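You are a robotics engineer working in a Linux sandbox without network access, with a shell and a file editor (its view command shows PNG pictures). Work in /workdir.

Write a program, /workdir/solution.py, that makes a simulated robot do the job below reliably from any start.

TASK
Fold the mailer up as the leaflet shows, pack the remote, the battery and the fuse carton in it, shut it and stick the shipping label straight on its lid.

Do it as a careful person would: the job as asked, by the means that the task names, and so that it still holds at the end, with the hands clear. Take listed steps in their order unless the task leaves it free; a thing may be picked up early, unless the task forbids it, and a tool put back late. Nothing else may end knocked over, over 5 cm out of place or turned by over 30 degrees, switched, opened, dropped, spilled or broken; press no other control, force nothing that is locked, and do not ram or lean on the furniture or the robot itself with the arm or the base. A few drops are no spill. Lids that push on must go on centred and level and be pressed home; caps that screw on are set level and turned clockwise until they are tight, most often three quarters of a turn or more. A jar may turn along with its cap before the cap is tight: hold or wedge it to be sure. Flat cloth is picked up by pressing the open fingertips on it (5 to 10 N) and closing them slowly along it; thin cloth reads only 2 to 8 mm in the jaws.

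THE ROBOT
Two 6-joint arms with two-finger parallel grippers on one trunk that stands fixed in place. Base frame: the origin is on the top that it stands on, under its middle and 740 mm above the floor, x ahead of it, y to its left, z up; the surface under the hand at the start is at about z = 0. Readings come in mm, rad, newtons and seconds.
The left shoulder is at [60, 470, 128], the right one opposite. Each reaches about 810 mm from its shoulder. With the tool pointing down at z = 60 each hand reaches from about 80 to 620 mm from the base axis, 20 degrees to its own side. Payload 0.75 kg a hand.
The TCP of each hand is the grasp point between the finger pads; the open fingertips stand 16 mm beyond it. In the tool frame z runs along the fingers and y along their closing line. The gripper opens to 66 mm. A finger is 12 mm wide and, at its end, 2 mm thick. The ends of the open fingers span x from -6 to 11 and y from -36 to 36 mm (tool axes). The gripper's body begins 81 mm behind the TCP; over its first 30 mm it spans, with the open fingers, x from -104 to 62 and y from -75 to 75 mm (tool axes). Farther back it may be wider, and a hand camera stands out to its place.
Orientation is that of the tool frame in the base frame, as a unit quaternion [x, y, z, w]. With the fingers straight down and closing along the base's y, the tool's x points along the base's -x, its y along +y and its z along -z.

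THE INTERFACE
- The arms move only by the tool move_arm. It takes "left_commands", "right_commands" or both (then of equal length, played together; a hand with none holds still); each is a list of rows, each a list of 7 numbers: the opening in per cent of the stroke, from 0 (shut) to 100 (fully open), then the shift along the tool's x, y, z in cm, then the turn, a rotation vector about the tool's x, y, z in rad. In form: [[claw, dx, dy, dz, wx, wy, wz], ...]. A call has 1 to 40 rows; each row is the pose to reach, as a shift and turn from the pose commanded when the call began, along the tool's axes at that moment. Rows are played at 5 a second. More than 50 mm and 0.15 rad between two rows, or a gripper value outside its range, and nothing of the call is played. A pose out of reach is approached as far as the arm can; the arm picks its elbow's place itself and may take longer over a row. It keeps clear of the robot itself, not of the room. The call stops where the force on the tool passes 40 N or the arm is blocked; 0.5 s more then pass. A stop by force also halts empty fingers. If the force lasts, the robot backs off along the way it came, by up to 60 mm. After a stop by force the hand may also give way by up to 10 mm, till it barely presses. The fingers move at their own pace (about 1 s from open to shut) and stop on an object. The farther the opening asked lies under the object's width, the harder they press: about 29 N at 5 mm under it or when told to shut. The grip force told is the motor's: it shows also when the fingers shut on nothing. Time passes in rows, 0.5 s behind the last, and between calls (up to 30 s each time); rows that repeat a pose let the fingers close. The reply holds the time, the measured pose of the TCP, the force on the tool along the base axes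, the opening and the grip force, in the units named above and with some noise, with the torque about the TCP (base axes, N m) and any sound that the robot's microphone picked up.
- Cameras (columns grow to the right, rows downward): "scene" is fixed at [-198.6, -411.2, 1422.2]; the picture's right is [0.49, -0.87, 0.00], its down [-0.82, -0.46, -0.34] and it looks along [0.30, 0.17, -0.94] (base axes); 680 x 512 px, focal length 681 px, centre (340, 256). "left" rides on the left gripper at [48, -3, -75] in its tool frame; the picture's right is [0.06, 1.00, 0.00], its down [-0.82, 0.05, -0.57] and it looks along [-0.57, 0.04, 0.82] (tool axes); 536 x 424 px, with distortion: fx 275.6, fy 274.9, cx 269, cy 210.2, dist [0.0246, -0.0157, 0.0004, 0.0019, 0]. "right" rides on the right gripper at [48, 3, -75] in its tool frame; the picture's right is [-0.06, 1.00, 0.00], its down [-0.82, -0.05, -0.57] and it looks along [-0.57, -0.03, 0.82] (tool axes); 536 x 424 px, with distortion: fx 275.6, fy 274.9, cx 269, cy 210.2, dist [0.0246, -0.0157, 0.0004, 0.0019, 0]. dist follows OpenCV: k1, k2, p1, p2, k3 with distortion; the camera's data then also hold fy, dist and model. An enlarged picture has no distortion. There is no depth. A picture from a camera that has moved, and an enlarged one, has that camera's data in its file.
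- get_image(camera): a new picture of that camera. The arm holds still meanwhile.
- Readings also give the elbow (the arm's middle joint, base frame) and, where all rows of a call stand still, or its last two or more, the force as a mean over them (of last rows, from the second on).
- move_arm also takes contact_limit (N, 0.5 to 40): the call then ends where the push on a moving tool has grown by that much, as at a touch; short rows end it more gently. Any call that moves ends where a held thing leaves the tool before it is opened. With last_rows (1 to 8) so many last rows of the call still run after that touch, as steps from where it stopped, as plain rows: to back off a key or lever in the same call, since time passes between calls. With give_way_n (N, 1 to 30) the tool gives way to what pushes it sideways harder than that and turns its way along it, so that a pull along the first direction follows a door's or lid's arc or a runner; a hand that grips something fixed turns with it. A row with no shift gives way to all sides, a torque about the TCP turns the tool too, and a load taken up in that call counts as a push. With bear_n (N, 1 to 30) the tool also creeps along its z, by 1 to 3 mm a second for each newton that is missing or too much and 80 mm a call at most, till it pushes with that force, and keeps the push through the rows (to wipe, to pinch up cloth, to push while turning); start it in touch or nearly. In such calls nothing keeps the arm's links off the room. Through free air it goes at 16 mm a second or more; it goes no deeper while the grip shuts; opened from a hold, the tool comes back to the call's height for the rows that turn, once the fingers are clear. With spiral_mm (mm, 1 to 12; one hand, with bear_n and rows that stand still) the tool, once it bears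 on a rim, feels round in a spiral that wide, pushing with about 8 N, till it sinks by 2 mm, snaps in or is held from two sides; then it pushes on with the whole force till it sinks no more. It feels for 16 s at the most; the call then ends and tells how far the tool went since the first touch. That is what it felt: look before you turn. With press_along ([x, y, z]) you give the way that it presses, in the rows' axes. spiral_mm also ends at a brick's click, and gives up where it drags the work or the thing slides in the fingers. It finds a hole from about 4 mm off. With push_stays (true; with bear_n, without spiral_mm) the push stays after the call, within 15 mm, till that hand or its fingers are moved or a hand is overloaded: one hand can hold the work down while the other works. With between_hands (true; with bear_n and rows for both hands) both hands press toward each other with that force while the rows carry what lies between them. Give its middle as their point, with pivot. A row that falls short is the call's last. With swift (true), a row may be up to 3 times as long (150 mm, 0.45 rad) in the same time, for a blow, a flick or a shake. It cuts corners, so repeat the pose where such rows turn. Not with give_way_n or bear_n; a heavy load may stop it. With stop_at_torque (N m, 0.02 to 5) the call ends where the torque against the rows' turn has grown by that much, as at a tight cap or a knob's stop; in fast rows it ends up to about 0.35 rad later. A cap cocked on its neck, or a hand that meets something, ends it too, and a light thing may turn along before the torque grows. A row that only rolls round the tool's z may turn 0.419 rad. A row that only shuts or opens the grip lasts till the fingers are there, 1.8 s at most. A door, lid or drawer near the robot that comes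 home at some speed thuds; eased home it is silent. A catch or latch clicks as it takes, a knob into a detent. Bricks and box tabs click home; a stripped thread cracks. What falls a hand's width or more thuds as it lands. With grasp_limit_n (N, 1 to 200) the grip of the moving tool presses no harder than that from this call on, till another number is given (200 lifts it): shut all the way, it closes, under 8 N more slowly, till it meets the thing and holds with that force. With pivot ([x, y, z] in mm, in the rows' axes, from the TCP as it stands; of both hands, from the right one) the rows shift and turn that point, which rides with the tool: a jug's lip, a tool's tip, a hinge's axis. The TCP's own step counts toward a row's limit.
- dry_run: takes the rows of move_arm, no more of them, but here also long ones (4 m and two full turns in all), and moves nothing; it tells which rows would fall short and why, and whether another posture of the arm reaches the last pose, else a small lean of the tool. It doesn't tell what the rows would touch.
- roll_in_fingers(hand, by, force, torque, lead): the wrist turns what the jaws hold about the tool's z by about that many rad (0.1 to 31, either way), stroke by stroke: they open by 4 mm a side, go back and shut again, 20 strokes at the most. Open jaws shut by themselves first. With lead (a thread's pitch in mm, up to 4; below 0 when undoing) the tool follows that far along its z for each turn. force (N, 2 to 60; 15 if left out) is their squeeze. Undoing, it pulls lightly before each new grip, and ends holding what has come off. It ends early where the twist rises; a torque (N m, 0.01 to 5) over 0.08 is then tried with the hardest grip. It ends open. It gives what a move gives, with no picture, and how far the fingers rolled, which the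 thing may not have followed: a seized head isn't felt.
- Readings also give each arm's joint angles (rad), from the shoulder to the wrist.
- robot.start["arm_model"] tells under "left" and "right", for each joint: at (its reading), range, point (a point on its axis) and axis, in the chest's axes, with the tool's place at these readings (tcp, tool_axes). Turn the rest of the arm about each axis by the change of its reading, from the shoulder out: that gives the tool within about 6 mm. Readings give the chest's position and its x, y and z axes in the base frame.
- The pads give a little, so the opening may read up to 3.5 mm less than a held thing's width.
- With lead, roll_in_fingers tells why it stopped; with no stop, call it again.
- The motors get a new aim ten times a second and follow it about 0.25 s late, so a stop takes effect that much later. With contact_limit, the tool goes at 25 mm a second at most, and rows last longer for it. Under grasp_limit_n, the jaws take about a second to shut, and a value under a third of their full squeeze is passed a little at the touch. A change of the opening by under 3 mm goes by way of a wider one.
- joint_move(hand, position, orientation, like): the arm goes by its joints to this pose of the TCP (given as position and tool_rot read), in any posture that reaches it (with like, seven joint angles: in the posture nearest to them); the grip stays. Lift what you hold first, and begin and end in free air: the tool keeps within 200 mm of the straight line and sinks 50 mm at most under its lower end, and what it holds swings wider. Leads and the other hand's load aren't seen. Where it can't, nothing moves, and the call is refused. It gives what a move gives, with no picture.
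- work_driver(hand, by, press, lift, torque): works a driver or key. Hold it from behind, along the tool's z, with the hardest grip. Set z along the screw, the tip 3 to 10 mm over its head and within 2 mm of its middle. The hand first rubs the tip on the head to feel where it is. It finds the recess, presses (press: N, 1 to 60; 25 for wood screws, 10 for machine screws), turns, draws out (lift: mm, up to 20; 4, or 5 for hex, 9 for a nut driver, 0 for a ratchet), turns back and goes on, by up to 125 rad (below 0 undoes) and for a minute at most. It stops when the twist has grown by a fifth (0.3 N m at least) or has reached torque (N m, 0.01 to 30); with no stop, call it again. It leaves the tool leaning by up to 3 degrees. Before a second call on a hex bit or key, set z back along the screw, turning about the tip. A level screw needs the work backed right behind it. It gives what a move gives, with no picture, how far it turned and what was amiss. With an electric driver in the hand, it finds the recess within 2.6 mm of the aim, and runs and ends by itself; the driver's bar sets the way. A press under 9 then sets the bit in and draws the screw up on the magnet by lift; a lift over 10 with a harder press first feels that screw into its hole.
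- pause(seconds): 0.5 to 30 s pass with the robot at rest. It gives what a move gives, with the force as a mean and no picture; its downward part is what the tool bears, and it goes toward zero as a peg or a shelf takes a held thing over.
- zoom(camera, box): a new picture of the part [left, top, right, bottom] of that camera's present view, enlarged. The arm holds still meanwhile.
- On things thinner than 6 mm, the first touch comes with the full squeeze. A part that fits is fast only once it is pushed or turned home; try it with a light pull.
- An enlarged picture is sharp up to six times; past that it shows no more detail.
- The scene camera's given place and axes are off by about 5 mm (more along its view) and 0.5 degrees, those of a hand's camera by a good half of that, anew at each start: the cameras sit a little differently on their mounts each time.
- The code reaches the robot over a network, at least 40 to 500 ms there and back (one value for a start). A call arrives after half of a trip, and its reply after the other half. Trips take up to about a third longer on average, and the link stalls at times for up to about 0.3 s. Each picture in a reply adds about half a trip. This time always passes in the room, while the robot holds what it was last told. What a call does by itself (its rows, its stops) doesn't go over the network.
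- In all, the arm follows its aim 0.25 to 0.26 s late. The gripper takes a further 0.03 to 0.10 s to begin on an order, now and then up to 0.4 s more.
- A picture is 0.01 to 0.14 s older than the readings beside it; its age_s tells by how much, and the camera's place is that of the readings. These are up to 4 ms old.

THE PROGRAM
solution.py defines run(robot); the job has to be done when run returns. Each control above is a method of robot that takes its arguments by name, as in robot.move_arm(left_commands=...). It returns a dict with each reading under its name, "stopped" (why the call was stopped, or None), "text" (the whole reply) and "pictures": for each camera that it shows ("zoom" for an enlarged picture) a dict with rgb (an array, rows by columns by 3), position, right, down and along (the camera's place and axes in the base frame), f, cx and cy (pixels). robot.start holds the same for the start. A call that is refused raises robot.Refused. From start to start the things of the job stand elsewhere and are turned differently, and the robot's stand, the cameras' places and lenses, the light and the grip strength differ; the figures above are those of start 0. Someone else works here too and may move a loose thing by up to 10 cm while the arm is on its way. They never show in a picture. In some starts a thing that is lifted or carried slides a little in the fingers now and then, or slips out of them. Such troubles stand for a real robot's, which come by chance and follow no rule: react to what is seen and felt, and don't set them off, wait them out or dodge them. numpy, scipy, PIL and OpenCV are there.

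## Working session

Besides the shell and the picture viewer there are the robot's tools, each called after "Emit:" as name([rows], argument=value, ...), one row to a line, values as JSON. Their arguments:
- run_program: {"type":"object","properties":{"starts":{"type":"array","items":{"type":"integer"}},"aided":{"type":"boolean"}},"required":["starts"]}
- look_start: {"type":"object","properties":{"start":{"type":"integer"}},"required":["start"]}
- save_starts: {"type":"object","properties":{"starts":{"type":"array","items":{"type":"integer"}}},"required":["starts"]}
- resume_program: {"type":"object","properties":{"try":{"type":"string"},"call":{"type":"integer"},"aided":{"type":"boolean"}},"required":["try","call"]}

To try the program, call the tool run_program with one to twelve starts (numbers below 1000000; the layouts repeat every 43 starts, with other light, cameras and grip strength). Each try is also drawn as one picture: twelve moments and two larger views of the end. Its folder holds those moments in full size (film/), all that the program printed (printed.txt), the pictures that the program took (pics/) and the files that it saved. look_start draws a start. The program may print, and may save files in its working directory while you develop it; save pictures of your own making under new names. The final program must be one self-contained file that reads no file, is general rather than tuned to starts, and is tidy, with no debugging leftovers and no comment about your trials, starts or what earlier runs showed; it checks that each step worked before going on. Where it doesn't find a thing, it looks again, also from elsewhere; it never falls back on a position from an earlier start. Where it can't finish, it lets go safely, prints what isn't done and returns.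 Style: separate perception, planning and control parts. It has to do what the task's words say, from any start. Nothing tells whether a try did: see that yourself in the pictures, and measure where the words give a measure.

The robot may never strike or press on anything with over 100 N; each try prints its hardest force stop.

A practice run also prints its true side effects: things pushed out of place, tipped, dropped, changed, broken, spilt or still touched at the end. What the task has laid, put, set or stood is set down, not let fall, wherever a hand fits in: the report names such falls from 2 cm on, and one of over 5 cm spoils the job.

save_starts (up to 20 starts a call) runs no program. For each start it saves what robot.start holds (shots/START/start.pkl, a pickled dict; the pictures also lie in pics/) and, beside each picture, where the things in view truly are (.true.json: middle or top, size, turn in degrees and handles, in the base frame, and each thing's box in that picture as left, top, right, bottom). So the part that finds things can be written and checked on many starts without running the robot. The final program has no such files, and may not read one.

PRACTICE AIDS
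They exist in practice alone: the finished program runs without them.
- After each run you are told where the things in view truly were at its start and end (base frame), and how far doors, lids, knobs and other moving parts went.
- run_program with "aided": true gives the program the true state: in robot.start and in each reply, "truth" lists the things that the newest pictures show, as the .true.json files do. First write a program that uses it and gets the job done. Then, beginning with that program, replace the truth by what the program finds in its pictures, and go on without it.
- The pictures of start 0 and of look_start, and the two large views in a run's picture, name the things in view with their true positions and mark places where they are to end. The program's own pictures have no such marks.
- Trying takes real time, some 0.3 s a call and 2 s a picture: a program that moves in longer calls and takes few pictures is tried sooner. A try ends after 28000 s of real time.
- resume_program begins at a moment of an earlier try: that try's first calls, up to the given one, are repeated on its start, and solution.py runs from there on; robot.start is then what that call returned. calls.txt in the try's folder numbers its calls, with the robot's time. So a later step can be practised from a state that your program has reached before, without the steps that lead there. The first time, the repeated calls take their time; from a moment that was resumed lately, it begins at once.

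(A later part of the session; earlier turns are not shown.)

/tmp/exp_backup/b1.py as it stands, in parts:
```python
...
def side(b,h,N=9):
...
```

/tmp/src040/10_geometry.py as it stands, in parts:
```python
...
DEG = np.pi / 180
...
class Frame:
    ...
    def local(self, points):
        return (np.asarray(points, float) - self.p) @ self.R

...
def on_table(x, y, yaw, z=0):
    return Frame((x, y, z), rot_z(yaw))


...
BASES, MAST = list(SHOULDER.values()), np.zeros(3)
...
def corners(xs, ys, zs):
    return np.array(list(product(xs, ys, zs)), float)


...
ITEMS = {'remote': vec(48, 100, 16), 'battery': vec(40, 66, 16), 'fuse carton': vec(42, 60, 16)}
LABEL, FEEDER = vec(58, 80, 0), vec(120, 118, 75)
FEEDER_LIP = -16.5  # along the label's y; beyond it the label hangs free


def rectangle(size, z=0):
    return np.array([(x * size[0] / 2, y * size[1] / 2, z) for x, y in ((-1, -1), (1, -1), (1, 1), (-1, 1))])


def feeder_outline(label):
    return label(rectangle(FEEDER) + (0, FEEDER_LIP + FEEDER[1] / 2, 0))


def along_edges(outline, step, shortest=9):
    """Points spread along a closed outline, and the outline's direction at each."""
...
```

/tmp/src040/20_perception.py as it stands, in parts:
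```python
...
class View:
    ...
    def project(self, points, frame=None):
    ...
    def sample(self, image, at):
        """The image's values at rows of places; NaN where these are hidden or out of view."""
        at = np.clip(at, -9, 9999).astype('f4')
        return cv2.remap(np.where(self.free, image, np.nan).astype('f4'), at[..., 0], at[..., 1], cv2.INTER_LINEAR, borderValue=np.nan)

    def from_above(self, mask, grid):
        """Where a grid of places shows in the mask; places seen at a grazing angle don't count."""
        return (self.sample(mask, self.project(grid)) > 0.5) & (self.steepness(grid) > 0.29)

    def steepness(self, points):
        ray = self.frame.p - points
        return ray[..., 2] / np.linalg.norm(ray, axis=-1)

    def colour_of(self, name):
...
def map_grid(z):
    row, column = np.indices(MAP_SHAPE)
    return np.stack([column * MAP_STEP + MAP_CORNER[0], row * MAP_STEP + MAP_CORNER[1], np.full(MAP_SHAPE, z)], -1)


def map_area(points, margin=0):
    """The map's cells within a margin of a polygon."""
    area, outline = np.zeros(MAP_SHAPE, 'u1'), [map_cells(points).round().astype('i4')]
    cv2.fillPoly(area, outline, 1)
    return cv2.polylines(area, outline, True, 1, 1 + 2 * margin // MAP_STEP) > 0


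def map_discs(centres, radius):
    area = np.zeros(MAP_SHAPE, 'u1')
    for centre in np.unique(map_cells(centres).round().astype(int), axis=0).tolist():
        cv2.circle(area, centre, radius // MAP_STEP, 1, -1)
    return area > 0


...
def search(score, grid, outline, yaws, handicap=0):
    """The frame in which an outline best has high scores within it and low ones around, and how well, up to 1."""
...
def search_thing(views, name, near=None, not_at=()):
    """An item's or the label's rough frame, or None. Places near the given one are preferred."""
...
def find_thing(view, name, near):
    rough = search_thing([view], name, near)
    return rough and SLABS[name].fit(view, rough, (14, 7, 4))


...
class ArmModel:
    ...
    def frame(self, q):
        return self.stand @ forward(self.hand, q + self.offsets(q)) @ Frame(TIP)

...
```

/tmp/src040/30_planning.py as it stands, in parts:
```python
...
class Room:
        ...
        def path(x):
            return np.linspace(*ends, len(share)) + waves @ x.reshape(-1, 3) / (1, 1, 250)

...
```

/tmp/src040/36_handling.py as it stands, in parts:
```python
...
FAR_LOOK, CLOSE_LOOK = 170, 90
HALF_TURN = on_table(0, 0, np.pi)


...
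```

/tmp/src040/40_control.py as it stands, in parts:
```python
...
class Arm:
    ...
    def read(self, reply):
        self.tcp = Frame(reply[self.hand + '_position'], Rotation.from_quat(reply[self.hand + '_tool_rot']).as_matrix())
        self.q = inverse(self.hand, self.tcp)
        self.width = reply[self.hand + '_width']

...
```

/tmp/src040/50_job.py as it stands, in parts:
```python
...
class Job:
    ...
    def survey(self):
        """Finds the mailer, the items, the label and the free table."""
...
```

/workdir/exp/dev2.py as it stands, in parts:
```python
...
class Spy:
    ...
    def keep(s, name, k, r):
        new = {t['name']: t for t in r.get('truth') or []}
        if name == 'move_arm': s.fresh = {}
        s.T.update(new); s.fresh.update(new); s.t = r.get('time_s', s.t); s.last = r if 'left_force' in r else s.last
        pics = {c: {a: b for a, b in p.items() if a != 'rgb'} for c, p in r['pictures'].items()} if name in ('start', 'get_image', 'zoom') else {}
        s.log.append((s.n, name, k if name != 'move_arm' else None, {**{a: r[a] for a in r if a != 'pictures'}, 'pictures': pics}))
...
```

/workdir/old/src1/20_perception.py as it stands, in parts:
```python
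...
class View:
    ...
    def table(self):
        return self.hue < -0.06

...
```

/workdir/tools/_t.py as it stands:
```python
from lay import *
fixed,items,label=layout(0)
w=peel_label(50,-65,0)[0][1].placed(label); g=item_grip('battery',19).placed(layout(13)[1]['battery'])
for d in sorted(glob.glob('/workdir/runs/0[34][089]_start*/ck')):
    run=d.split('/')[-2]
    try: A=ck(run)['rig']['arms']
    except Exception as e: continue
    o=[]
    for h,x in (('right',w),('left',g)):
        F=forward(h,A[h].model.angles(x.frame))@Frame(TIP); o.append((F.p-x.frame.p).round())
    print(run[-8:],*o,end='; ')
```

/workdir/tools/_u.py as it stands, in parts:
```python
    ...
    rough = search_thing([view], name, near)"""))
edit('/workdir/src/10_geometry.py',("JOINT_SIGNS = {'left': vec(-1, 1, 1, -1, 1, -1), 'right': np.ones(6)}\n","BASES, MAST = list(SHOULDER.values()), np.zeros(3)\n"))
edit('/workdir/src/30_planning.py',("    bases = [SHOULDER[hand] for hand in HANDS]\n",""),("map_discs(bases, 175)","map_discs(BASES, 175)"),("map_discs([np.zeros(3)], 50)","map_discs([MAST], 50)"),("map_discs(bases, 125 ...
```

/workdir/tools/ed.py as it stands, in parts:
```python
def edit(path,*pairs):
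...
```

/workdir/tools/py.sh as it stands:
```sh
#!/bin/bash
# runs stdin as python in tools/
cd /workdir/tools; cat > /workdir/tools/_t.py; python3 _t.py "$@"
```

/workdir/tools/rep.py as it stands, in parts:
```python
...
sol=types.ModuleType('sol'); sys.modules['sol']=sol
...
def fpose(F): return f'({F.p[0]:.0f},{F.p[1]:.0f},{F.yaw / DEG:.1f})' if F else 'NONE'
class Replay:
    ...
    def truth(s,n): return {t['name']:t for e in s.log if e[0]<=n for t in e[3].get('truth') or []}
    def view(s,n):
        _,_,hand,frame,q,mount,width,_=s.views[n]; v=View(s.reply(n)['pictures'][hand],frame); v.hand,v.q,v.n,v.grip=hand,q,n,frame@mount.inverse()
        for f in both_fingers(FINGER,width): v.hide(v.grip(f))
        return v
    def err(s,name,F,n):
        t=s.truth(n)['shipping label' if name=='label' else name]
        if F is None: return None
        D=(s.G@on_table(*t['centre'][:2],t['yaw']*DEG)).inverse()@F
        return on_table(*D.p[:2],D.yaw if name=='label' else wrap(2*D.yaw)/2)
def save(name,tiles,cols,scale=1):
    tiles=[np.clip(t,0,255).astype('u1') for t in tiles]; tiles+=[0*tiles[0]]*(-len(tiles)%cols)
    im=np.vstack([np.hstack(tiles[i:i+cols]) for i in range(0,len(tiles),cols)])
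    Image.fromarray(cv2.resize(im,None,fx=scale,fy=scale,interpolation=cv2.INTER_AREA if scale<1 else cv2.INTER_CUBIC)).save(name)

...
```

```bash
cd /workdir; grep -n "survey\|label" runs/040_start174/out.txt | cut -c1-200 | head; sed -n '/^class View/,/^def find_thing/p' src/20_perception.py | sed -n '1,215p'
```

```text
2:survey rem err(1,-1,3.0) bat err(-1,0,-2.0) fus err(2,1,-8.0) lab err(2,355,-40.0)
50:  label (14, ('right', (60, 0, 0), 0))
76:  label fit None
77:  #340 saw label NONE
78:  label fit None
79:  #352 saw label NONE
80:  label fit None
81:  #364 saw label NONE
82:  label fit None
83:  #375 saw label NONE
class View:
    """A picture, balanced on the table's colour, with its lens and the frame (right, down, along) it was taken from."""

    def __init__(self, picture, frame=None):
        self.focal = vec(picture['f'], picture.get('fy', picture['f']))
        self.centre = vec(picture['cx'], picture['cy']) - 0.5
        self.dist = picture.get('dist')
        U, _, V = np.linalg.svd(np.c_[picture['right'], picture['down'], picture['along']])
        self.frame = frame or Frame(picture['position'], U @ V)
        self.rgb = cv2.GaussianBlur(picture['rgb'].astype('f4'), (0, 0), 0.7)
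        red, green, blue = np.moveaxis(self.rgb, -1, 0)
        greenish = (green > 1.08 * red + 1) & (green > blue) & (green > 30)
        if greenish.mean() > 0.02:
            self.rgb *= TABLE_COLOUR / np.median(self.rgb[greenish][::7], 0)
        self.brightness, self.redness = (red + green + blue) / 3, red - green
        self.greenness = (green - np.maximum(red, blue)) / (green + 25)
        self.hue, self.warmth = self.redness / (red + green + 10), (green - blue) / (green + blue + 10)
        self.table = self.greenness > 0.08
        self.card = (self.hue > 0.05) & (self.warmth > 0.06) & (self.warmth < 0.36)
        self.free = np.ones(self.table.shape, 'u1')

    def project(self, points, frame=None):
        X = (frame or self.frame).local(points)
        depth = np.maximum(X[..., 2], 1)
        x, y = X[..., 0] / depth, X[..., 1] / depth
        if self.dist is not None:
            k1, k2, p1, p2, _ = self.dist
            r = np.minimum(x * x + y * y, 2)
            gain, near = 1 + k1 * r + k2 * r * r, r < 2
            x, y = (x * gain + near * (2 * p1 * x * y + p2 * (r + 2 * x * x)),
                    y * gain + near * (p1 * (r + 2 * y * y) + 2 * p2 * x * y))
        return np.stack([x, y], -1) * self.focal + self.centre

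    def hide(self, body, margin=6):
        """Marks what a convex body covers as not to be seen."""
        hull = cv2.convexHull(self.project(body).astype('i4'))
        cv2.fillConvexPoly(self.free, hull, 0)
        cv2.polylines(self.free, [hull], True, 0, 2 * margin)

    def sample(self, image, at):
        """The image's values at rows of places; NaN where these are hidden or out of view."""
        at = np.clip(at, -9, 9999).astype('f4')
        return cv2.remap(np.where(self.free, image, np.nan).astype('f4'), at[..., 0], at[..., 1], cv2.INTER_LINEAR, borderValue=np.nan)

    def from_above(self, mask, grid):
        """Where a grid of places shows in the mask; places seen at a grazing angle don't count."""
        return (self.sample(mask, self.project(grid)) > 0.5) & (self.steepness(grid) > 0.29)

    def steepness(self, points):
        ray = self.frame.p - points
        return ray[..., 2] / np.linalg.norm(ray, axis=-1)

    def colour_of(self, name):
        if name == 'remote':
            return (self.warmth > 0.38) & (self.hue > 0) & (self.brightness > 45)
        if name == 'fuse carton':
            return (self.warmth < -0.1) & (self.hue < -0.12)
        if name == 'label':
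            return (self.brightness > 135) & (np.abs(self.hue) < 0.06) & (np.abs(self.warmth) < 0.09)
        grey = (np.abs(self.hue) < np.where(self.brightness < 62, 0.1, 0.06)) & (np.abs(self.warmth) < 0.14) & ~self.table
        return grey & (self.brightness < 62) if name == 'feeder' else grey


def map_cells(points):
    return (np.asarray(points)[..., :2] - MAP_CORNER) / MAP_STEP


def map_grid(z):
    row, column = np.indices(MAP_SHAPE)
    return np.stack([column * MAP_STEP + MAP_CORNER[0], row * MAP_STEP + MAP_CORNER[1], np.full(MAP_SHAPE, z)], -1)


def map_area(points, margin=0):
    """The map's cells within a margin of a polygon."""
    area, outline = np.zeros(MAP_SHAPE, 'u1'), [map_cells(points).round().astype('i4')]
    cv2.fillPoly(area, outline, 1)
    return cv2.polylines(area, outline, True, 1, 1 + 2 * margin // MAP_STEP) > 0


def map_discs(centres, radius):
    area = np.zeros(MAP_SHAPE, 'u1')
    for centre in np.unique(map_cells(centres).round().astype(int), axis=0).tolist():
        cv2.circle(area, centre, radius // MAP_STEP, 1, -1)
    return area > 0


def clear_table(views):
    grid = map_grid(0)
    return np.any([view.from_above(view.table, grid) for view in views], 0)


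def search(score, grid, outline, yaws, handicap=0):
    """The frame in which an outline best has high scores within it and low ones around, and how well, up to 1."""
    step = grid[0, 1, 0] - grid[0, 0, 0]
    half, best = int(np.linalg.norm(outline, axis=1).max() / step) + 4, (-np.inf,)
    for yaw in yaws * DEG:
        shape = np.zeros((2 * half + 1, 2 * half + 1), 'f4')
        cv2.fillPoly(shape, [np.round((outline[:, :2] @ rot_z(yaw)[:2, :2].T / step + half) * 16).astype('i4')], 1, shift=4)
        pattern = 2 * shape - cv2.dilate(shape, cv2.getStructuringElement(cv2.MORPH_ELLIPSE, (7, 7)))
        match = cv2.filter2D(score.astype('f4'), -1, pattern / np.abs(pattern).sum(), borderType=cv2.BORDER_CONSTANT) - handicap
        x, y, z = grid[np.unravel_index(match.argmax(), match.shape)]
        best = max(best, (match.max(), x, y, yaw, z))
    return on_table(*best[1:]), best[0]


def search_blank(view):
    grid = map_grid(0)[::2, ::2]
    return search(1.0 * view.from_above(view.card, grid) - view.from_above(view.table, grid), grid, BLANK, np.arange(0, 360, 4))


# The things whose colours speak against a place being this thing's.
NOT_ON = {'remote': ['fuse carton'], 'battery': ['remote', 'fuse carton'], 'fuse carton': ['remote', 'feeder'], 'label': ['feeder']}


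def search_thing(views, name, near=None, not_at=()):
    """An item's or the label's rough frame, or None. Places near the given one are preferred."""
    size = ITEMS.get(name, LABEL)
    foot, grid = map(map_grid, [FEEDER[2]] * 2 if name == 'label' else (3, size[2] - 2))
    hits = misses = 0
    for view in views:
        weight, own = view.steepness(grid) ** 4 * ~map_discs(BASES, 100) * ~map_discs([MAST], 48), view.colour_of(name)
        foreign = np.any([view.table, view.card, *map(view.colour_of, NOT_ON[name])], 0) & ~own
        empty = view.from_above(foreign, grid) | view.from_above(view.table & ~own, foot)
        hits += weight * (view.from_above(own, grid) & ~empty)
        misses += weight * empty
    filled = cv2.morphologyEx((hits > misses * (1.5 if name == 'battery' else 0.6)).astype('u1'), cv2.MORPH_CLOSE,
                              cv2.getStructuringElement(cv2.MORPH_ELLIPSE, (3, 3) if name == 'battery' else (9, 9)))
    handicap = 1.0 * (map_discs(BASES, 115) | map_discs([MAST], 68) | map_discs([MAST, *not_at], 30))
    if near is not None:
        handicap += np.clip(np.linalg.norm((grid - near)[..., :2], axis=-1) - 110, 0, 100) / 1000
    frame, match = search(np.where(filled, 1, -1.0 * (misses > 0)), grid, rectangle(size - 3), np.arange(0, 180, 5), handicap)
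    if match < (0.6 if name == 'battery' else 0.5):
        return None
    if name != 'label':
        return on_table(*frame.p[:2], frame.yaw)
    bare = np.any([view.from_above(view.table, grid) for view in views], 0)
    return min((frame, frame @ on_table(0, 0, np.pi)), key=lambda turned: bare[map_area(feeder_outline(turned))].mean())


def edge_normals(view, points, directions, outward, frame=None):
    """Where edge points show in the picture, and the edge's outward normal there."""
    at = view.project(points, frame)
    t = view.project(points + directions, frame) - at
    normal = np.c_[t[:, 1], -t[:, 0]] / np.maximum(np.linalg.norm(t, axis=1), 1e-9)[:, None]
    return at, normal * np.sign(((view.project(points + outward, frame) - at) * normal).sum(1))[:, None]


def peaks(strength, offsets):
    """Each row's highest value and its place, found between the samples."""
    i = np.clip(strength.argmax(1), 1, len(offsets) - 2)
    a, b, c = (strength[np.arange(len(i)), i + k] for k in (-1, 0, 1))
    fine = np.clip((c - a) / np.maximum(2 * (2 * b - a - c), 1e-6), -0.5, 0.5)
    return b, offsets[i] + fine * (offsets[1] - offsets[0])


class Slab:
    """A flat thing's outline and thickness, and what in a view is above zero on it and below zero around it."""

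    def __init__(self, outline, thickness, contrast, step):
        self.points, self.directions = along_edges(outline, step)
        self.thickness, self.contrast = thickness, contrast

    def edges(self, view, frame, reach, camera=None):
        """Points of the silhouette, where an edge shows near each, and that edge's normal."""
        points, directions, up = frame(self.points), self.directions @ frame.R.T, frame.R[:, 2]
        outward = np.cross(directions, up)
        points += np.outer((((camera or view.frame).p - points) * outward).sum(1) < 0, up * self.thickness)
        at, normal = edge_normals(view, points, directions, outward, camera)
        offsets = np.arange(-reach - 3, reach + 3.1, 0.5)
        level = view.sample(self.contrast(view), at[:, None] + offsets[None, :, None] * normal[:, None])
        drop = np.where((level[:, :-12] > 3) & (level[:, 12:] < -3), level[:, 5:-7] - level[:, 7:-5], 0)
        strength, offset = peaks(np.nan_to_num(drop), offsets[6:-6])
        found = strength > 2
        return points[found], (at + offset[:, None] * normal)[found], normal[found]

    def fit(self, view, frame, reaches):
        """Moves the frame in its plane till the outline lies on the picture's edges. None if too little of it does."""
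        def moved(x):
            return frame @ on_table(x[0], x[1], x[2] / 100)

        def misfit(x):
            return ((view.project(moved(x)(frame.local(points))) - seen) * normal).sum(1)

        for reach in reaches:
            points, seen, normal = self.edges(view, frame, reach)
            if len(points) < 20:
                return None
            fit = least_squares(misfit, np.zeros(3), loss='cauchy', f_scale=reach / 5)
            frame = moved(fit.x)
        return frame if (np.abs(fit.fun) < 2.5).sum() > 0.4 * len(self.points) else None


SLABS = {name: Slab(rectangle(size), size[2], lambda view: 9 - 160 * view.greenness, 2) for name, size in ITEMS.items()}
SLABS['blank'] = Slab(np.c_[BLANK, np.zeros(len(BLANK))], CARD, lambda view: view.redness, 5)
SLABS['label'] = Slab(rectangle(LABEL), 0, lambda view: cv2.morphologyEx(view.rgb[..., 2].copy(), cv2.MORPH_CLOSE, np.ones((5, 5))) - 115, 2)


def find_blank(view):
    frame, match = search_blank(view)
    return SLABS['blank'].fit(view, frame, (8, 4, 3)) if match > 0.35 else None


def find_thing(view, name, near):
```

```bash
cd /workdir; cat tools/surv.py; sed -n '/^def find_thing/,/^def locate_camera/p' src/20_perception.py; sed -n 1,12p src/20_perception.py
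```

```text
from rep import *
tiles=[]
for d in sys.argv[1:]:
    r=Replay(d); job=Job(r); keep=[]; os_=Job.search
    job.search=lambda n,v:(keep.append(v),os_(job,n,v))[1]; t=time.time()
    try: job.survey()
    except AssertionError: print(d,'needs more views',len(keep)); continue
    print(d.split('/')[-1],*(n[:3]+fpose(r.err(n,F,17)) for n,F in {**job.items,'label':job.label}.items()),f'{time.time()-t:.0f}s')
    continue
    g=map_grid(8); S=np.array([[v.sample(v.rgb[...,c],v.project(g)) for c in range(3)] for v in keep[0]])
    import warnings; warnings.simplefilter('ignore'); im=np.nan_to_num(np.moveaxis(np.nanmedian(S,0),0,-1))*1.3
    for n,(h,D) in job.room.things.items(): im[abs(D-2)<3]=(255,0,0) if n=='tall' else (255,255,255)
    tiles.append(im.transpose(1,0,2)[::-1,::-1])

def find_thing(view, name, near):
    rough = search_thing([view], name, near)
    return rough and SLABS[name].fit(view, rough, (14, 7, 4))


def find_in_box(views, mailer, name):
    """An item's rough frame in the mailer's frame, if it lies in the open box."""
    for view, panel in product(views, list(PANELS)[1:]):
        view.hide((mailer.frame @ panel_frame(panel, mailer.angles))(PANEL_RIMS[panel]), 1)
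    found = search_thing(views, name, mailer.frame.p)
    found = found and mailer.frame.inverse() @ found
    return found if found and (np.abs(found.p[:2]) < (85, 55)).all() else None


def locate_camera(view, mailer, trust=0.02):
# ======================================================================
# Perception: pictures, outlines and the true places of cameras and hands
# ======================================================================
TABLE_COLOUR = vec(79, 100, 77)
MAP_CORNER, MAP_SHAPE, MAP_STEP = vec(-200, -760), (380, 260), 4


class View:
    """A picture, balanced on the table's colour, with its lens and the frame (right, down, along) it was taken from."""

    def __init__(self, picture, frame=None):
        self.focal = vec(picture['f'], picture.get('fy', picture['f']))
```

```bash
cd /workdir; cat > /tmp/t1.py <<'E'
import sys; sys.path.insert(0,'/workdir/tools')
from rep import *
def share(views,F,mask):
    g=F(corners(np.arange(-50,51,10),np.arange(-5,96,10),[0])); loc=F.local(g); g=g[(np.abs(loc[:,0])>35)|(loc[:,1]>46)][None]
    return sum((v.from_above(mask(v),g)*v.steepness(g)**4).sum() for v in views)/max(1e-9,sum((v.from_above(v.free,g)*v.steepness(g)**4).sum() for v in views))
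ms=[]; os_=sol.search
def s2(*a):
    r=os_(*a); ms.append(r[1]); return r
sol.search=s2
for d in sys.argv[1:]:
    r=Replay(d); job=Job(r); keep=[]
    def stop(n,v): keep.append(v); raise AssertionError
    job.search=stop
    try: job.survey()
    except AssertionError: pass
    if not keep: continue
    o=d[-8:]; na=[]
    for i in range(3):
        F=search_thing(keep[0],'label',None,na)
        if not F: break
        o+=f" | {np.linalg.norm(r.err('label',F,17).p):.0f} m{ms[-1]:.2f} "+'/'.join(f"{share(keep[0],G,lambda v:v.colour_of('feeder')):.2f}" for G in (F,F@HALF_TURN)); na.append(F.p)
    for e in r.data:
        if e[0]=='label' and e[3] is not None and abs(e[3].p[2]-75)<0.01: o+=f"  close {share([r.view(e[1])],e[3],lambda v:v.colour_of('feeder')):.2f}"; break
    print(o,flush=True)
E
cd runs; A=($(ls -d 038_* 039_* 040_*)); python3 /tmp/t1.py ${A[@]:0:12} > /tmp/o1 & python3 /tmp/t1.py ${A[@]:12} > /tmp/o2; wait; cat /tmp/o1 /tmp/o2
```

```text
_start53 | 0 m0.82 0.70/0.41 | 184 m0.60 0.40/0.28 | 311 m0.55 0.07/0.32
_start55 | 2 m0.82 0.44/0.19 | 414 m0.63 0.01/0.00 | 362 m0.52 0.30/0.30
_start57 | 1 m0.85 0.65/0.39 | 163 m0.66 0.46/0.42 | 194 m0.57 0.44/0.31
_start60 | 2 m0.88 0.76/0.64 | 284 m0.65 0.10/0.20 | 311 m0.52 0.09/0.23
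_start82 | 3 m0.80 0.12/0.13 | 747 m0.54 0.43/0.53 | 866 m0.54 0.15/0.54
_start90 | 2 m0.78 0.42/0.23 | 389 m0.59 0.00/0.00 | 1087 m0.57 0.35/0.14
start125 | 2 m0.75 0.14/0.16 | 599 m0.63 0.20/0.46 | 648 m0.62 0.25/0.51
start133 | 3 m0.82 0.46/0.11 | 299 m0.56 0.00/0.00 | 377 m0.56 0.00/0.00  close 0.95
_start48 | 4 m0.93 0.63/0.30 | 478 m0.62 0.00/0.01 | 509 m0.54 0.00/0.01
_start59 | 3 m0.76 0.46/0.58 | 390 m0.52 0.00/0.00 | 296 m0.50 0.01/0.00
_start89 | 3 m0.82 0.43/0.45 | 406 m0.60 0.00/0.00 | 356 m0.50 0.36/0.37  close 0.78
_start99 | 4 m0.78 0.37/0.04 | 375 m0.58 0.01/0.00 | 536 m0.57 0.07/0.08
start172 | 3 m0.84 0.69/0.31 | 300 m0.62 0.30/0.10 | 403 m0.52 0.05/0.33  close 0.89
start174 | 354 m0.68 0.33/0.18 | 382 m0.54 0.27/0.25 | 12 m0.54 0.56/0.51
start177 | 5 m0.80 0.57/0.40 | 488 m0.62 0.00/0.00 | 400 m0.54 0.05/0.13  close 0.67
start183 | 1 m0.87 0.43/0.26 | 889 m0.66 0.72/0.07 | 890 m0.63 0.19/0.16  close 0.86
start185 | 1 m0.78 0.40/0.06 | 367 m0.62 0.00/0.00 | 499 m0.56 0.00/0.00
start188 | 2 m0.78 0.46/0.60 | 312 m0.56 0.01/0.00 | 373 m0.50 0.00/0.00  close 0.63
start189 | 1 m0.81 0.44/0.12 | 271 m0.57 0.00/0.00 | 375 m0.55 0.00/0.00  close 0.83
start190 | 2 m0.85 0.93/0.26 | 250 m0.63 0.00/0.00 | 316 m0.57 0.32/0.00  close 1.00
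start198 | 2 m0.74 0.28/0.35 | 468 m0.58 0.00/0.00 | 328 m0.56 0.10/0.16
start205 | 1 m0.82 0.48/0.35 | 353 m0.62 0.36/0.14 | 466 m0.60 0.00/0.00
start209 | 4 m0.87 0.81/0.37 | 303 m0.65 0.39/0.26 | 699 m0.60 0.59/0.00
start212 | 3 m0.81 0.39/0.22 | 169 m0.58 0.08/0.12 | 414 m0.56 0.00/0.00  close 0.95
```

```bash
cd /workdir; python3 - <<'E'
s=open('/tmp/t1.py').read()
a=s.index('def share'); b=s.index('ms=[]')
s=s[:a]+'''def share(views,F):
    inner,outer=(F(along_edges(rectangle(LABEL+m),4)[0])[None] for m in (-22,26))
    return sorted(v.from_above(cv2.morphologyEx(v.colour_of('label').astype('u1'),cv2.MORPH_CLOSE,np.ones((5,5))),inner).mean()-v.from_above(v.colour_of('label'),outer).mean()*2 -0.5*(1-v.from_above(v.free,outer).mean()) for v in views)[::-1]
'''+s[b:]
s=s.replace('''+'/'.join(f"{share(keep[0],G,lambda v:v.colour_of('feeder')):.2f}" for G in (F,F@HALF_TURN))''','''+'/'.join(f"{x*100:.0f}" for x in share(keep[0],F)[:3])''').replace("{share([r.view(e[1])],e[3],lambda v:v.colour_of('feeder')):.2f}","{share([r.view(e[1])],e[3])[0]:.2f}")
open('/tmp/t1.py','w').write(s)
E
cd runs; A=($(ls -d 038_* 039_* 040_*)); python3 /tmp/t1.py ${A[@]:0:12} > /tmp/o1 & python3 /tmp/t1.py ${A[@]:12} > /tmp/o2; wait; cat /tmp/o1 /tmp/o2
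```

```text
_start53 | 0 m0.82 100/100/100 | 184 m0.60 34/26/0 | 311 m0.55 57/48/-27
_start55 | 2 m0.82 100/98/93 | 414 m0.63 40/40/-18 | 362 m0.52 8/-1/-8
_start57 | 1 m0.85 100/100/91 | 163 m0.66 40/2/2 | 194 m0.57 23/11/0
_start60 | 2 m0.88 89/85/13 | 284 m0.65 36/3/-5 | 311 m0.52 23/1/-26
_start82 | 3 m0.80 99/96/73 | 747 m0.54 17/0/0 | 866 m0.54 9/0/-35
_start90 | 2 m0.78 100/100/91 | 389 m0.59 28/28/-37 | 1087 m0.57 37/37/-50
start125 | 2 m0.75 98/87/76 | 599 m0.63 13/-38/-50 | 648 m0.62 0/0/-24
start133 | 3 m0.82 100/100/100 | 299 m0.56 10/6/6 | 377 m0.56 1/-5/-18  close 0.91
_start48 | 4 m0.93 100/100/0 | 478 m0.62 40/40/-50 | 509 m0.54 28/28/-7
_start59 | 3 m0.76 100/95/91 | 390 m0.52 36/34/-50 | 296 m0.50 6/-20/-22
_start89 | 3 m0.82 100/100/55 | 406 m0.60 44/42/-5 | 356 m0.50 27/0/-31  close 0.87
_start99 | 4 m0.78 100/100/100 | 375 m0.58 32/32/-19 | 536 m0.57 30/27/-33
start172 | 3 m0.84 100/96/57 | 300 m0.62 45/26/9 | 403 m0.52 12/1/-45  close 0.87
start174 | 354 m0.68 38/29/11 | 382 m0.54 26/9/-14 | 12 m0.54 46/40/15
start177 | 5 m0.80 98/96/65 | 488 m0.62 53/53/-41 | 400 m0.54 -16/-18/-50  close 0.91
start183 | 1 m0.87 100/100/98 | 889 m0.66 47/47/-20 | 890 m0.63 13/13/-22  close 0.96
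start185 | 1 m0.78 100/98/97 | 367 m0.62 34/34/2 | 499 m0.56 47/44/-49
start188 | 2 m0.78 100/91/89 | 312 m0.56 51/15/13 | 373 m0.50 40/29/-50  close 0.91
start189 | 1 m0.81 98/96/15 | 271 m0.57 32/27/-18 | 375 m0.55 8/8/-46  close 0.83
start190 | 2 m0.85 100/100/100 | 250 m0.63 55/53/-2 | 316 m0.57 62/43/-35  close 0.91
start198 | 2 m0.74 100/100/100 | 468 m0.58 26/26/-50 | 328 m0.56 64/28/16
start205 | 1 m0.82 100/100/65 | 353 m0.62 38/2/-10 | 466 m0.60 19/17/-32
start209 | 4 m0.87 100/100/89 | 303 m0.65 72/72/-4 | 699 m0.60 -17/-17/-45
start212 | 3 m0.81 100/91/91 | 169 m0.58 34/30/11 | 414 m0.56 21/17/-50  close 0.83
```

```bash
cd /workdir; tools/py.sh <<'E'
from rep import *
r=Replay('040_start174'); job=Job(r); keep=[]
def stop(n,v): keep.append(v); raise AssertionError
job.search=stop
try: job.survey()
except AssertionError: pass
t=r.truth(17)['shipping label']; F=r.G@on_table(*t['centre'][:2],t['yaw']*DEG,75)
g=F(np.stack([*np.meshgrid(np.arange(-80,80,1.),np.arange(110,-90,-1.)),np.zeros((200,160))],-1))
T=[];M=[]
for v in keep[0]+[job.rig.scene]:
    if v.from_above(v.free,g).mean()>0.1:
        T.append(np.nan_to_num(np.stack([v.sample(v.rgb[...,c],v.project(g)) for c in range(3)],-1))); M.append(np.stack([v.from_above(m,g) for m in (v.colour_of('label'),v.table,v.colour_of('feeder'))],-1)*255); print(getattr(v,'hand','z'),v.frame.p,v.steepness(F.p).round(2))
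save('/tmp/a.png',T+M,len(T))
E
```

```text
right [  97.9 -258.3  345.1] 0.71
left [311.6 292.7 331.9] 0.31
right [ 410.6 -283.6  356.6] 0.71
z [-307.2 -123.9 1444.2] 0.9
z [-307.2 -123.9 1444.2] 0.9
z [-307.2 -123.9 1444.2] 0.9
```

View /tmp/a.png

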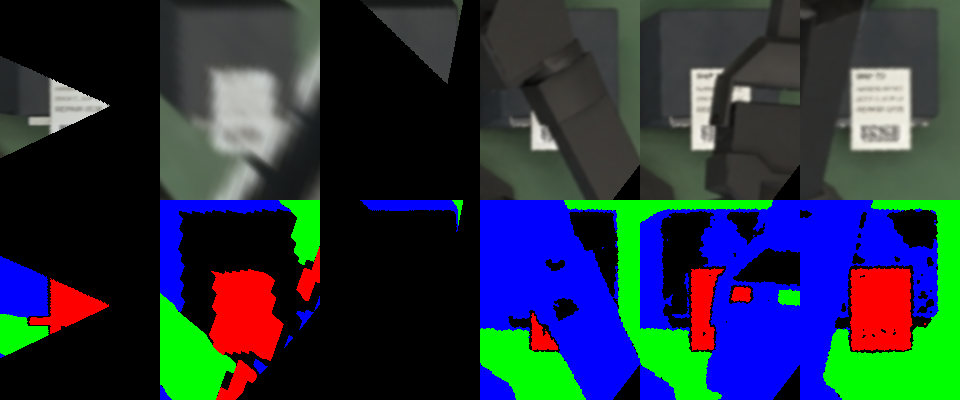

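```bash
cd /workdir; tools/py.sh <<'E'
from ed import edit
edit('src/20_perception.py',
("# The things whose colours speak","def edge_normals",'''def closed(mask, size):
    return cv2.morphologyEx(mask.astype('u1'), cv2.MORPH_CLOSE, cv2.getStructuringElement(cv2.MORPH_ELLIPSE, (size, size))) > 0


# The things whose colours speak against a place being this item's.
NOT_ON = {'remote': ['fuse carton'], 'battery': ['remote', 'fuse carton'], 'fuse carton': ['remote', 'feeder']}


def search_item(views, name, handicap):
    """The place that shows the item's colour in most views, and at whose foot none of them shows the table."""
    foot, grid = map(map_grid, (3, ITEMS[name][2] - 2))
    odds, gap, least = (1.5, 3, 0.6) if name == 'battery' else (0.6, 9, 0.5)  # the battery is as black as the robot
    hits = misses = 0
    for view in views:
        weight, own = view.steepness(grid) ** 4 * ~map_discs(BASES, 100) * ~map_discs([MAST], 48), view.colour_of(name)
        foreign = np.any([view.table, view.card, *map(view.colour_of, NOT_ON[name])], 0) & ~own
        empty = view.from_above(foreign, grid) | view.from_above(view.table & ~own, foot)
        hits += weight * (view.from_above(own, grid) & ~empty)
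        misses += weight * empty
    score = np.where(closed(hits > misses * odds, gap), 1, -1.0 * (misses > 0))
    frame, match = search(score, grid, rectangle(ITEMS[name] - 3), np.arange(0, 180, 5), handicap)
    return on_table(*frame.p[:2], frame.yaw) if match > least else None


def search_label(views, handicap):
    """The white patch of the label's size that shows best in any one view, turned so that the feeder is on its +y side."""
    def best_in(view):
        white = closed(view.from_above(view.colour_of('label'), grid), 7)
        score = np.where(white, 1, -1.0 * view.from_above(view.free, grid))
        return search(score, grid, rectangle(LABEL - 3), np.arange(0, 180, 5), handicap)

    grid = map_grid(FEEDER[2])
    frame, match = max(map(best_in, views), key=lambda found: found[1])
    bare = np.any([view.from_above(view.table, grid) for view in views], 0)
    return min((frame, frame @ HALF_TURN), key=lambda turned: bare[map_area(feeder_outline(turned))].mean()) if match > 0.75 else None


def search_thing(views, name, near=None, not_at=()):
    """An item's or the label's rough frame, or None. Places near the given one are preferred."""
    handicap = 1.0 * (map_discs(BASES, 115) | map_discs([MAST], 68) | map_discs([MAST, *not_at], 30))
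    if near is not None:
        handicap += np.clip(np.linalg.norm((map_grid(0) - near)[..., :2], axis=-1) - 110, 0, 100) / 1000
    return search_label(views, handicap) if name == 'label' else search_item(views, name, handicap)


'''))
edit('src/36_handling.py',("HALF_TURN = on_table(0, 0, np.pi)\n",""))
edit('src/10_geometry.py',("FEEDER_LIP = -16.5  # along the label's y; beyond it the label hangs free\n","FEEDER_LIP = -16.5  # along the label's y; beyond it the label hangs free\nHALF_TURN = on_table(0, 0, np.pi)\n"))
E
cat tools/ed.py; grep -c "def edge_normals" src/20_perception.py
cat > /tmp/t1.py <<'E'
import sys; sys.path.insert(0,'/workdir/tools')
from rep import *
ms=[]; os_=sol.search
def s2(*a):
    r=os_(*a); ms.append(r); return r
sol.search=s2
for d in sys.argv[1:]:
    r=Replay(d); job=Job(r); keep=[]
    def stop(n,v): keep.append(v); raise AssertionError
    job.search=stop
    try: job.survey()
    except AssertionError: pass
    if not keep: continue
    ms.clear(); t=time.process_time(); F=search_thing(keep[0]+[job.rig.scene],'label'); t=time.process_time()-t
    tr=sorted([m for G,m in ms if np.linalg.norm(r.err('label',G,17).p)<20])[::-1]; fa=max(m for G,m in ms if np.linalg.norm(r.err('label',G,17).p)>=20)
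    o=f"{d[-3:]} {fpose(r.err('label',F,17))} "+'/'.join(f'{100*m:.0f}' for m in tr[:4])+f' false {100*fa:.0f} {t:.0f}s'
    for e in r.data:
        if e[0]=='label' and e[3] is not None and abs(e[3].p[2]-75)<0.01: G=find_thing(r.view(e[1]),'label',e[3].p); o+=f" close {fpose(r.err('label',G,e[1]))} {100*ms[-1][1]:.0f}"; break
    print(o,flush=True)
E
cd runs; A=($(ls -d 038_* 039_* 040_*)); python3 /tmp/t1.py ${A[@]:0:12} > /tmp/o1 & python3 /tmp/t1.py ${A[@]:12} > /tmp/o2; wait; cat /tmp/o1 /tmp/o2
```

```text
def edit(path,*pairs):
    path=path if path[0]=='/' else '/workdir/'+path; s=open(path).read()
    for p in pairs:
        if len(p)==2:
            assert s.count(p[0])==1,(s.count(p[0]),p[0][:80]); s=s.replace(*p)
        else:
            a=s.index(p[0]); b=s.index(p[1],a) if p[1] else len(s); s=s[:a]+p[2]+s[b:]
    open(path,'w').write(s)
1
t53 (-0,-0,-0.3) 93/87/87/82 false 69 5s
t55 (0,2,-1.9) 93/88/84/84 false 67 4s
t57 (1,-1,-1.0) 95/89/84/76 false 68 4s
t60 (1,2,2.4) 93/92/74 false 66 4s
t82 (0,3,-2.2) 92/89/69/41 false 71 4s
t90 (-2,0,-2.9) 92/87/84/82 false 60 4s
125 (-2,-2,2.5) 88/79/69 false 74 4s
133 (-3,2,-2.6) 94/93/93/93 false 56 4s close (-0,0,0.2) 84
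t48 (-3,3,-0.8) 93/93/90 false 74 4s
t59 (-3,-2,2.5) 88/87/84/84 false 63 4s
t89 (-3,-1,-2.1) 92/88/73 false 61 4s close (-0,-2,-0.3) 82
t99 (-1,-4,-1.3) 93/91/90/89 false 60 4s
172 (-3,1,-2.9) 91/85/66 false 62 4s close (1,0,-0.3) 85
174 (-1,0,0.0) 92/74 false 65 4s
177 (-5,1,-1.0) 88/87/87/26 false 69 4s close (-0,-2,0.2) 85
183 (3,-5,-2.0) 90/89/87/85 false 64 3s close (0,-0,0.2) 93
185 (1,-1,-0.8) 90/88/86/84 false 66 3s
188 (-1,1,-2.2) 89/84/84/76 false 63 4s close (-0,-0,0.2) 84
189 (-1,0,-2.7) 90/90/88/26 false 64 4s close (-1,-1,0.1) 86
190 (0,-2,1.8) 93/92/89/88 false 66 4s close (-1,-1,0.0) 86
198 (1,-1,-2.9) 92/90/89/88 false 63 4s
205 (-3,0,2.3) 90/79/60 false 65 4s
209 (-3,3,0.2) 91/90/90/87 false 66 4s
212 (2,-2,1.2) 92/91/89/83 false 67 4s close (1,-1,-0.5) 85
```

```bash
cd /workdir; cat > tools/tuck.py <<'E'
import numpy as np, math
D=math.pi/180
def geo(back,L,T):
    H=complex(59,1.5)+71*np.exp(1j*back*D); C=H+114.5*np.exp(1j*(back+L)*D); return H,C,np.exp(1j*(back+L+T)*D)
def spot(rise,T,out,force=0,back=84,lean=None):
    H,C,d=geo(back,180-back-rise,T); n=1j*d
    return C+d*out-2.5*n, n*force, np.interp(T-rise,(30,85),(-10,-24)) if lean is None else lean
def sim(path,mu=0.4,k=5.5,extra=0,off=0j,L=43,T=59,Lmax=89,Tmax=114,kv=0.9,kz=1.3,show=False,back=84.5,N=600):
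    f=path[0][0]+off; anchors={}; log=[]; minclear=99; Fmax=0
    for a,b in zip(path,path[1:]+path[-1:]):
        for i in range(N):
            s=(i+1)/N; p=a[0]+(b[0]-a[0])*s+off; push=a[1]+(b[1]-a[1])*s; lean=a[2]+(b[2]-a[2])*s
            for _ in range(4):
                H,C,d=geo(back,L,T); n=1j*d; E=C+64.8*d
                Ff=complex(kv*(p-f).real,kz*(p-f).imag)+push; tL=tT=0
                side=np.exp(1j*(90-lean-25)*D); ns=-1j*side; cs=[]
                r=(f-C)/d
                if 0<r.real<64.8 and -3<r.imag<6: cs.append(('tip',f,n,r.imag+3,r.real,True))
                r=(E-f)/side
                if 0<r.real<60 and -3<-r.imag<6: cs.append(('edge',E,ns,3-r.imag,r.real,True))
                r=(C-f)/side
                if 0<r.real<60 and -3<-r.imag<6: cs.append(('corner',C,ns,3-r.imag,r.real,True))
                W=complex(-58.5,72.5); r=(W-C)/d
                if 40<r.real<66.5 and abs(r.imag)<3:
                    if r.real>64.8: v=E-W; cs.append(('wall',W,v/abs(v),max(3-abs(v),0),r.real,False))
                    else: cs.append(('wall',W,-n*np.sign(r.imag),3-abs(r.imag),-r.real*np.sign(r.imag),False))
                if abs(E.imag-72.5)<1: minclear=min(minclear,E.real+58.5)
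                new={}; Fc=0
                for name,at,nn,pen,t,fing in cs:
                    Nn=8*pen; t0=anchors.get(name,t); ft=np.clip(8*(t-t0),-mu*Nn,mu*Nn); new[name]=t-ft/8
                    F=nn*Nn-1j*nn*ft
                    tL+=((at-H).conjugate()*F).imag; tT+=((at-C).conjugate()*F).imag
                    if fing: Ff-=F; Fc+=F
                anchors=new; Fmax=max(Fmax,Fc.real)
                Lmax,Tmax=max(L,Lmax),max(T,Tmax)
                tL+=16-1.05*k*(L-0.555*Lmax); tT-=k*(T-0.555*Tmax)
                dead=lambda x,h: math.copysign(max(abs(x)-h,0),x)
                L+=dead(tL,6.5*k+extra)*1.2e-4; T+=dead(tT,6.5*k)*5e-4; f+=Ff*0.02
        r=(f-C)/d; log.append((L,T,r.real,E.real,E.imag,Fc.real))
        if show: print(f'L{L:.0f} T{T:.0f} out{r.real:.0f} edge({E.real:.0f},{E.imag:.0f}) f({f.real:.0f},{f.imag:.0f}) F({Fc.real:.1f},{Fc.imag:.1f})',*anchors)
    return log,minclear,Fmax
def old(start=53,bent=60):
    return [spot(start,bent-25,50)]+[spot(r,t,50,(t-bent)/10) for r,t in ((start,bent),(47,85),(46,103),(44,117),(34,118),(25,112))]+[spot(23,85,42,0,88,-22),(complex(-95,110),0,-15)]
E
tools/py.sh <<'E'
from tuck import *
for mu in (0.25,0.4,0.7):
    print(mu); print(sim(old(),mu,show=True)[1:])
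E
```

```text
0.25
L45 T59 out44 edge(-72,150) f(-52,160) F(0.0,0.0)
L58 T70 out32 edge(-80,108) f(-53,128) F(2.0,-1.9) tip
L65 T84 out21 edge(-72,79) f(-47,115) F(7.4,-3.9) tip
L66 T94 out21 edge(-62,71) f(-44,110) F(15.1,-9.2) tip wall
L74 T86 out21 edge(-69,56) f(-50,95) F(18.5,-11.2) tip wall
L67 T113 out55 edge(-41,62) f(-43,72) F(5.4,-1.4) tip
L67 T98 out54 edge(-58,67) f(-65,81) F(0.0,0.0) wall
L67 T98 out38 edge(-58,67) f(-94,110) F(0.0,0.0) wall
L67 T98 out38 edge(-58,67) f(-95,110) F(0.0,0.0) wall
(np.float64(-5.904949481764447), np.float64(87.04151585284644))
0.4
L45 T59 out44 edge(-72,150) f(-52,160) F(0.0,0.0)
L55 T74 out37 edge(-76,110) f(-54,128) F(2.7,-2.0) tip
L57 T96 out36 edge(-59,89) f(-45,114) F(5.8,-2.8) tip
L58 T113 out37 edge(-41,78) f(-36,106) F(8.2,-3.5) tip
L62 T117 out48 edge(-37,71) f(-37,88) F(6.7,-2.1) tip
L67 T114 out56 edge(-40,63) f(-42,72) F(4.4,-1.4) tip
L66 T98 out55 edge(-57,68) f(-65,81) F(0.0,0.0) wall
L66 T98 out39 edge(-57,68) f(-94,110) F(0.0,0.0) wall
L66 T98 out39 edge(-57,68) f(-95,110) F(0.0,0.0) wall
(np.float64(18.907544912391486), np.float64(79.98162321103155))
0.7
L45 T59 out44 edge(-72,150) f(-52,160) F(0.0,0.0)
L52 T79 out44 edge(-70,113) f(-54,128) F(3.0,-1.9) tip
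L53 T99 out44 edge(-54,95) f(-45,114) F(5.3,-2.4) tip
L54 T115 out44 edge(-39,85) f(-35,106) F(6.9,-2.9) tip
L62 T117 out48 edge(-37,71) f(-38,88) F(0.0,0.0)
L67 T114 out56 edge(-40,63) f(-42,72) F(4.5,-1.4) tip
L66 T98 out56 edge(-57,68) f(-65,81) F(0.0,0.0) wall
L66 T98 out40 edge(-57,68) f(-94,110) F(0.0,0.0) wall
L66 T98 out39 edge(-57,68) f(-95,110) F(0.0,0.0) wall
(np.float64(20.6552584081087), np.float64(78.8980499468957))
```

```bash
cd /workdir; sed -i 's/-3<-r.imag<6/-3<r.imag<6/g; s/ns,3-r.imag/ns,3+r.imag/g; s/lean-25)/lean-half)/; s/N=600)/N=600,half=25)/' tools/tuck.py; tools/py.sh <<'E'
from tuck import *
print(sim(old(),0.36,show=True)[1:])
for half in (20,25,32):
  for mu in (0.3,0.35,0.4,0.6):
    for extra in (0,100):
        l,c,F=sim(old(),mu,extra=extra,half=half); print(half,mu,extra,np.round(l[5]),np.round(l[-1][:2]),round(c),round(F))
E
```

```text
L45 T59 out44 edge(-72,150) f(-52,160) F(0.0,0.0)
L56 T73 out35 edge(-77,109) f(-54,128) F(2.6,-2.0) tip
L58 T94 out34 edge(-61,87) f(-45,115) F(6.1,-3.0) tip
L60 T112 out34 edge(-42,76) f(-37,106) F(8.7,-3.8) tip
L69 T115 out35 edge(-39,59) f(-40,89) F(9.1,-3.6) tip corner
L76 T108 out37 edge(-44,45) f(-46,73) F(8.2,-2.9) tip corner
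L76 T90 out36 edge(-64,50) f(-65,81) F(0.0,0.0) wall
L76 T90 out19 edge(-64,50) f(-94,110) F(0.0,0.0) wall
L76 T90 out19 edge(-64,50) f(-95,110) F(0.0,0.0) wall
(np.float64(17.618790749891588), np.float64(9.182768429278743))
20 0.3 0 [ 75. 112.  41. -40.  48.   6.] [74. 92.] 8 11
20 0.3 100 [ 59. 116.  71. -38.  77.   4.] [59. 72.] 99 17
20 0.35 0 [ 76. 112.  38. -40.  46.   6.] [75. 91.] 17 9
20 0.35 100 [ 62. 116.  65. -38.  72.   0.] [61. 72.] 12 15
20 0.4 0 [ 77. 111.  37. -40.  44.   6.] [76. 90.] 19 8
20 0.4 100 [ 63. 116.  61. -38.  69.   4.] [ 63. 100.] 3 6
20 0.6 0 [ 74. 113.  43. -40.  50.   5.] [73. 93.] 21 7
20 0.6 100 [ 70. 114.  49. -40.  57.   4.] [70. 95.] 22 6
25 0.3 0 [ 72. 112.  45. -41.  53.   6.] [71. 94.] 8 11
25 0.3 100 [ 59. 116.  71. -38.  77.   4.] [59. 72.] 99 14
25 0.35 0 [ 76. 108.  38. -43.  47.   8.] [75. 91.] 17 9
25 0.35 100 [ 62. 116.  65. -38.  72.   7.] [62. 72.] 12 23
25 0.4 0 [ 76. 108.  37. -44.  45.   8.] [75. 90.] 19 8
25 0.4 100 [ 63. 116.  61. -38.  69.   4.] [ 63. 100.] 3 6
25 0.6 0 [ 73. 111.  43. -42.  50.   7.] [73. 93.] 21 7
25 0.6 100 [ 70. 114.  49. -40.  57.   4.] [70. 95.] 22 6
32 0.3 0 [ 81.  98.  28. -53.  37.  13.] [59. 70.] -24 14
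32 0.3 100 [ 58. 117.  71. -37.  77.   4.] [58. 72.] 99 7
32 0.35 0 [ 78. 100.  33. -52.  42.  12.] [59. 70.] -24 13
32 0.35 100 [ 60. 116.  68. -38.  75.   4.] [60. 72.] 99 6
32 0.4 0 [ 76. 102.  37. -51.  46.  11.] [76. 90.] 17 12
32 0.4 100 [ 62. 116.  63. -38.  71.   4.] [62. 72.] 7 6
32 0.6 0 [ 73. 105.  43. -49.  52.  10.] [73. 93.] 19 10
32 0.6 100 [ 69. 108.  49. -46.  58.   9.] [70. 96.] 20 9
```

```bash
cd /workdir; which gcc cc; cat >> tools/tuck.py <<'E'
def vsim(path,mu,extra,off,half,L=43,T=59,k=5.5,kv=0.9,kz=1.3,back=84.5,N=900):
    Z=np.zeros(len(mu)); L=L+Z; T=T+Z; Lmax=89+Z; Tmax=114+Z; f=path[0][0]+off; an=np.zeros((4,len(mu))); Fmax=Z; clear=Z+99
    for a,b in zip(path,path[1:]+path[-1:]):
        for i in range(N):
            s=(i+1)/N; p=a[0]+(b[0]-a[0])*s+off; push=a[1]+(b[1]-a[1])*s; lean=a[2]+(b[2]-a[2])*s
            H,C,d=geo(back,L,T); n=1j*d; E=C+64.8*d; W=complex(-58.5,72.5)+Z
            side=np.exp(1j*(90-lean-half)*D); ns=-1j*side
            r=np.array([(f-C)/d,(E-f)/side,(C-f)/side,(W-C)/d]); sg=np.sign(r[3].imag); end=r[3].real>64.8
            pen=(3+r.imag)*(r.real>0)*(r.real<64.8)*(r.imag<6); pen[3]=np.where(end,3-abs(E-W),3-abs(r[3].imag)); Nn=8*np.maximum(pen,0)
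            t=r.real.copy(); t[3]*=-sg; nn=np.array([n,ns,ns,np.where(end,(E-W)/abs(E-W),-n*sg)]); at=np.array([f,E,C,W])
            ft=np.clip(8*(t-an),-mu*Nn,mu*Nn); an=t-ft/8; F=nn*(Nn-1j*ft); Fc=F[:3].sum(0)
            tL=((at-H).conj()*F).imag.sum(0); tT=((at-C).conj()*F).imag.sum(0)
            Lmax,Tmax,Fmax=np.maximum(L,Lmax),np.maximum(T,Tmax),np.maximum(Fmax,Fc.real)
            clear=np.where(abs(E.imag-72.5)<1.5,np.minimum(clear,E.real+58.5),clear)
            tL+=16-1.05*k*(L-0.555*Lmax); tT-=k*(T-0.555*Tmax); dead=lambda x,h:x-np.clip(x,-h,h)
            L=L+dead(tL,6.5*k+extra)*2e-4; T=T+dead(tT,6.5*k)*8e-4; f=f+(kv*(p-f).real+1j*kz*(p-f).imag+push-Fc)*0.03
    return L,T,E,clear,Fmax
from itertools import product
G=np.array(list(product((0.33,0.4,0.55),(0,50,100,150,200),(0,3,-3,3j,-3j),(20,25,30),(0.55,1.3))))
def rate(path,**k):
    L,T,E,c,F=vsim(path,G[:,0].real,G[:,1].real,G[:,2],G[:,3].real,kv=G[:,4].real,**k); ok=((E.imag<69)&(T>82)).reshape(3,5,-1)
    return ' | '.join(' '.join(f'{100*x:3.0f}' for x in row) for row in ok.mean(2))+f'  F {np.median(F):.0f}/{F.max():.0f} clear {np.percentile(c,5):.0f} L {np.median(L):.0f}'
def mk(stages,start=53,bent=60):
    return [spot(start,bent-25,50),spot(start,bent,stages[0][2])]+[spot(*s[:4],84,*s[4:]) for s in stages]+[spot(23,85,42,0,88,-22),(complex(-95,110),0,-15)]
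E
tools/py.sh <<'E'
from tuck import *
print(rate(old()))
for st in ([(47,85,50,2.5),(46,103,50,4.3),(43,112,50,5),(34,110,50,5),(25,104,50,5),(20,100,48,5)],
 [(47,85,50,2.5),(46,103,50,4.3),(43,112,50,5),(34,108,50,5,-24),(25,100,50,5,-24),(20,98,48,5,-24)],
 [(52,85,50,2.5),(52,103,50,4.3),(46,112,50,5),(34,108,50,5,-24),(25,102,50,5,-24),(20,100,48,5,-24)],
 [(52,85,42,3),(52,103,42,5),(46,112,42,6),(34,108,42,6,-24),(25,102,44,6,-24),(20,100,48,5,-24)],
 [(52,85,42,3),(52,103,42,5),(46,114,42,6),(34,113,42,6,-24),(25,107,44,6,-24),(20,104,48,5,-24)],
 [(52,85,36,3),(52,103,36,6),(46,112,36,7),(34,109,36,7,-24),(25,103,40,6,-24),(20,101,48,6,-24)],
 ): print(rate(mk(st)))
E
```

```text
 97  40   0   0   0 | 100  83   0   0   0 | 100 100 100  10   0  F 8/50 clear 3 L 64
100 100   0   0   0 | 100 100 100   0   0 | 100 100 100 100   0  F 7/24 clear 4 L 70
100 100   0   0   0 | 100 100 100   0   0 | 100 100 100 100   0  F 7/23 clear 6 L 70
  0 100   0   0   0 | 100 100 100   0   0 | 100 100 100 100   0  F 8/21 clear 2 L 70
  0 100   3   0   0 |   0 100 100   0   0 | 100 100 100 100   0  F 9/47 clear -30 L 69
  0 100  10   0   0 |   0 100  77   0   0 | 100 100 100 100   0  F 10/47 clear -28 L 68
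  0  93  70   0   0 |   0  97 100  10   0 |  50 100 100 100  80  F 9/51 clear -35 L 68which: no gcc in (/usr/local/sbin:/usr/local/bin:/usr/sbin:/usr/bin:/sbin:/bin)
which: no cc in (/usr/local/sbin:/usr/local/bin:/usr/sbin:/usr/bin:/sbin:/bin)
```

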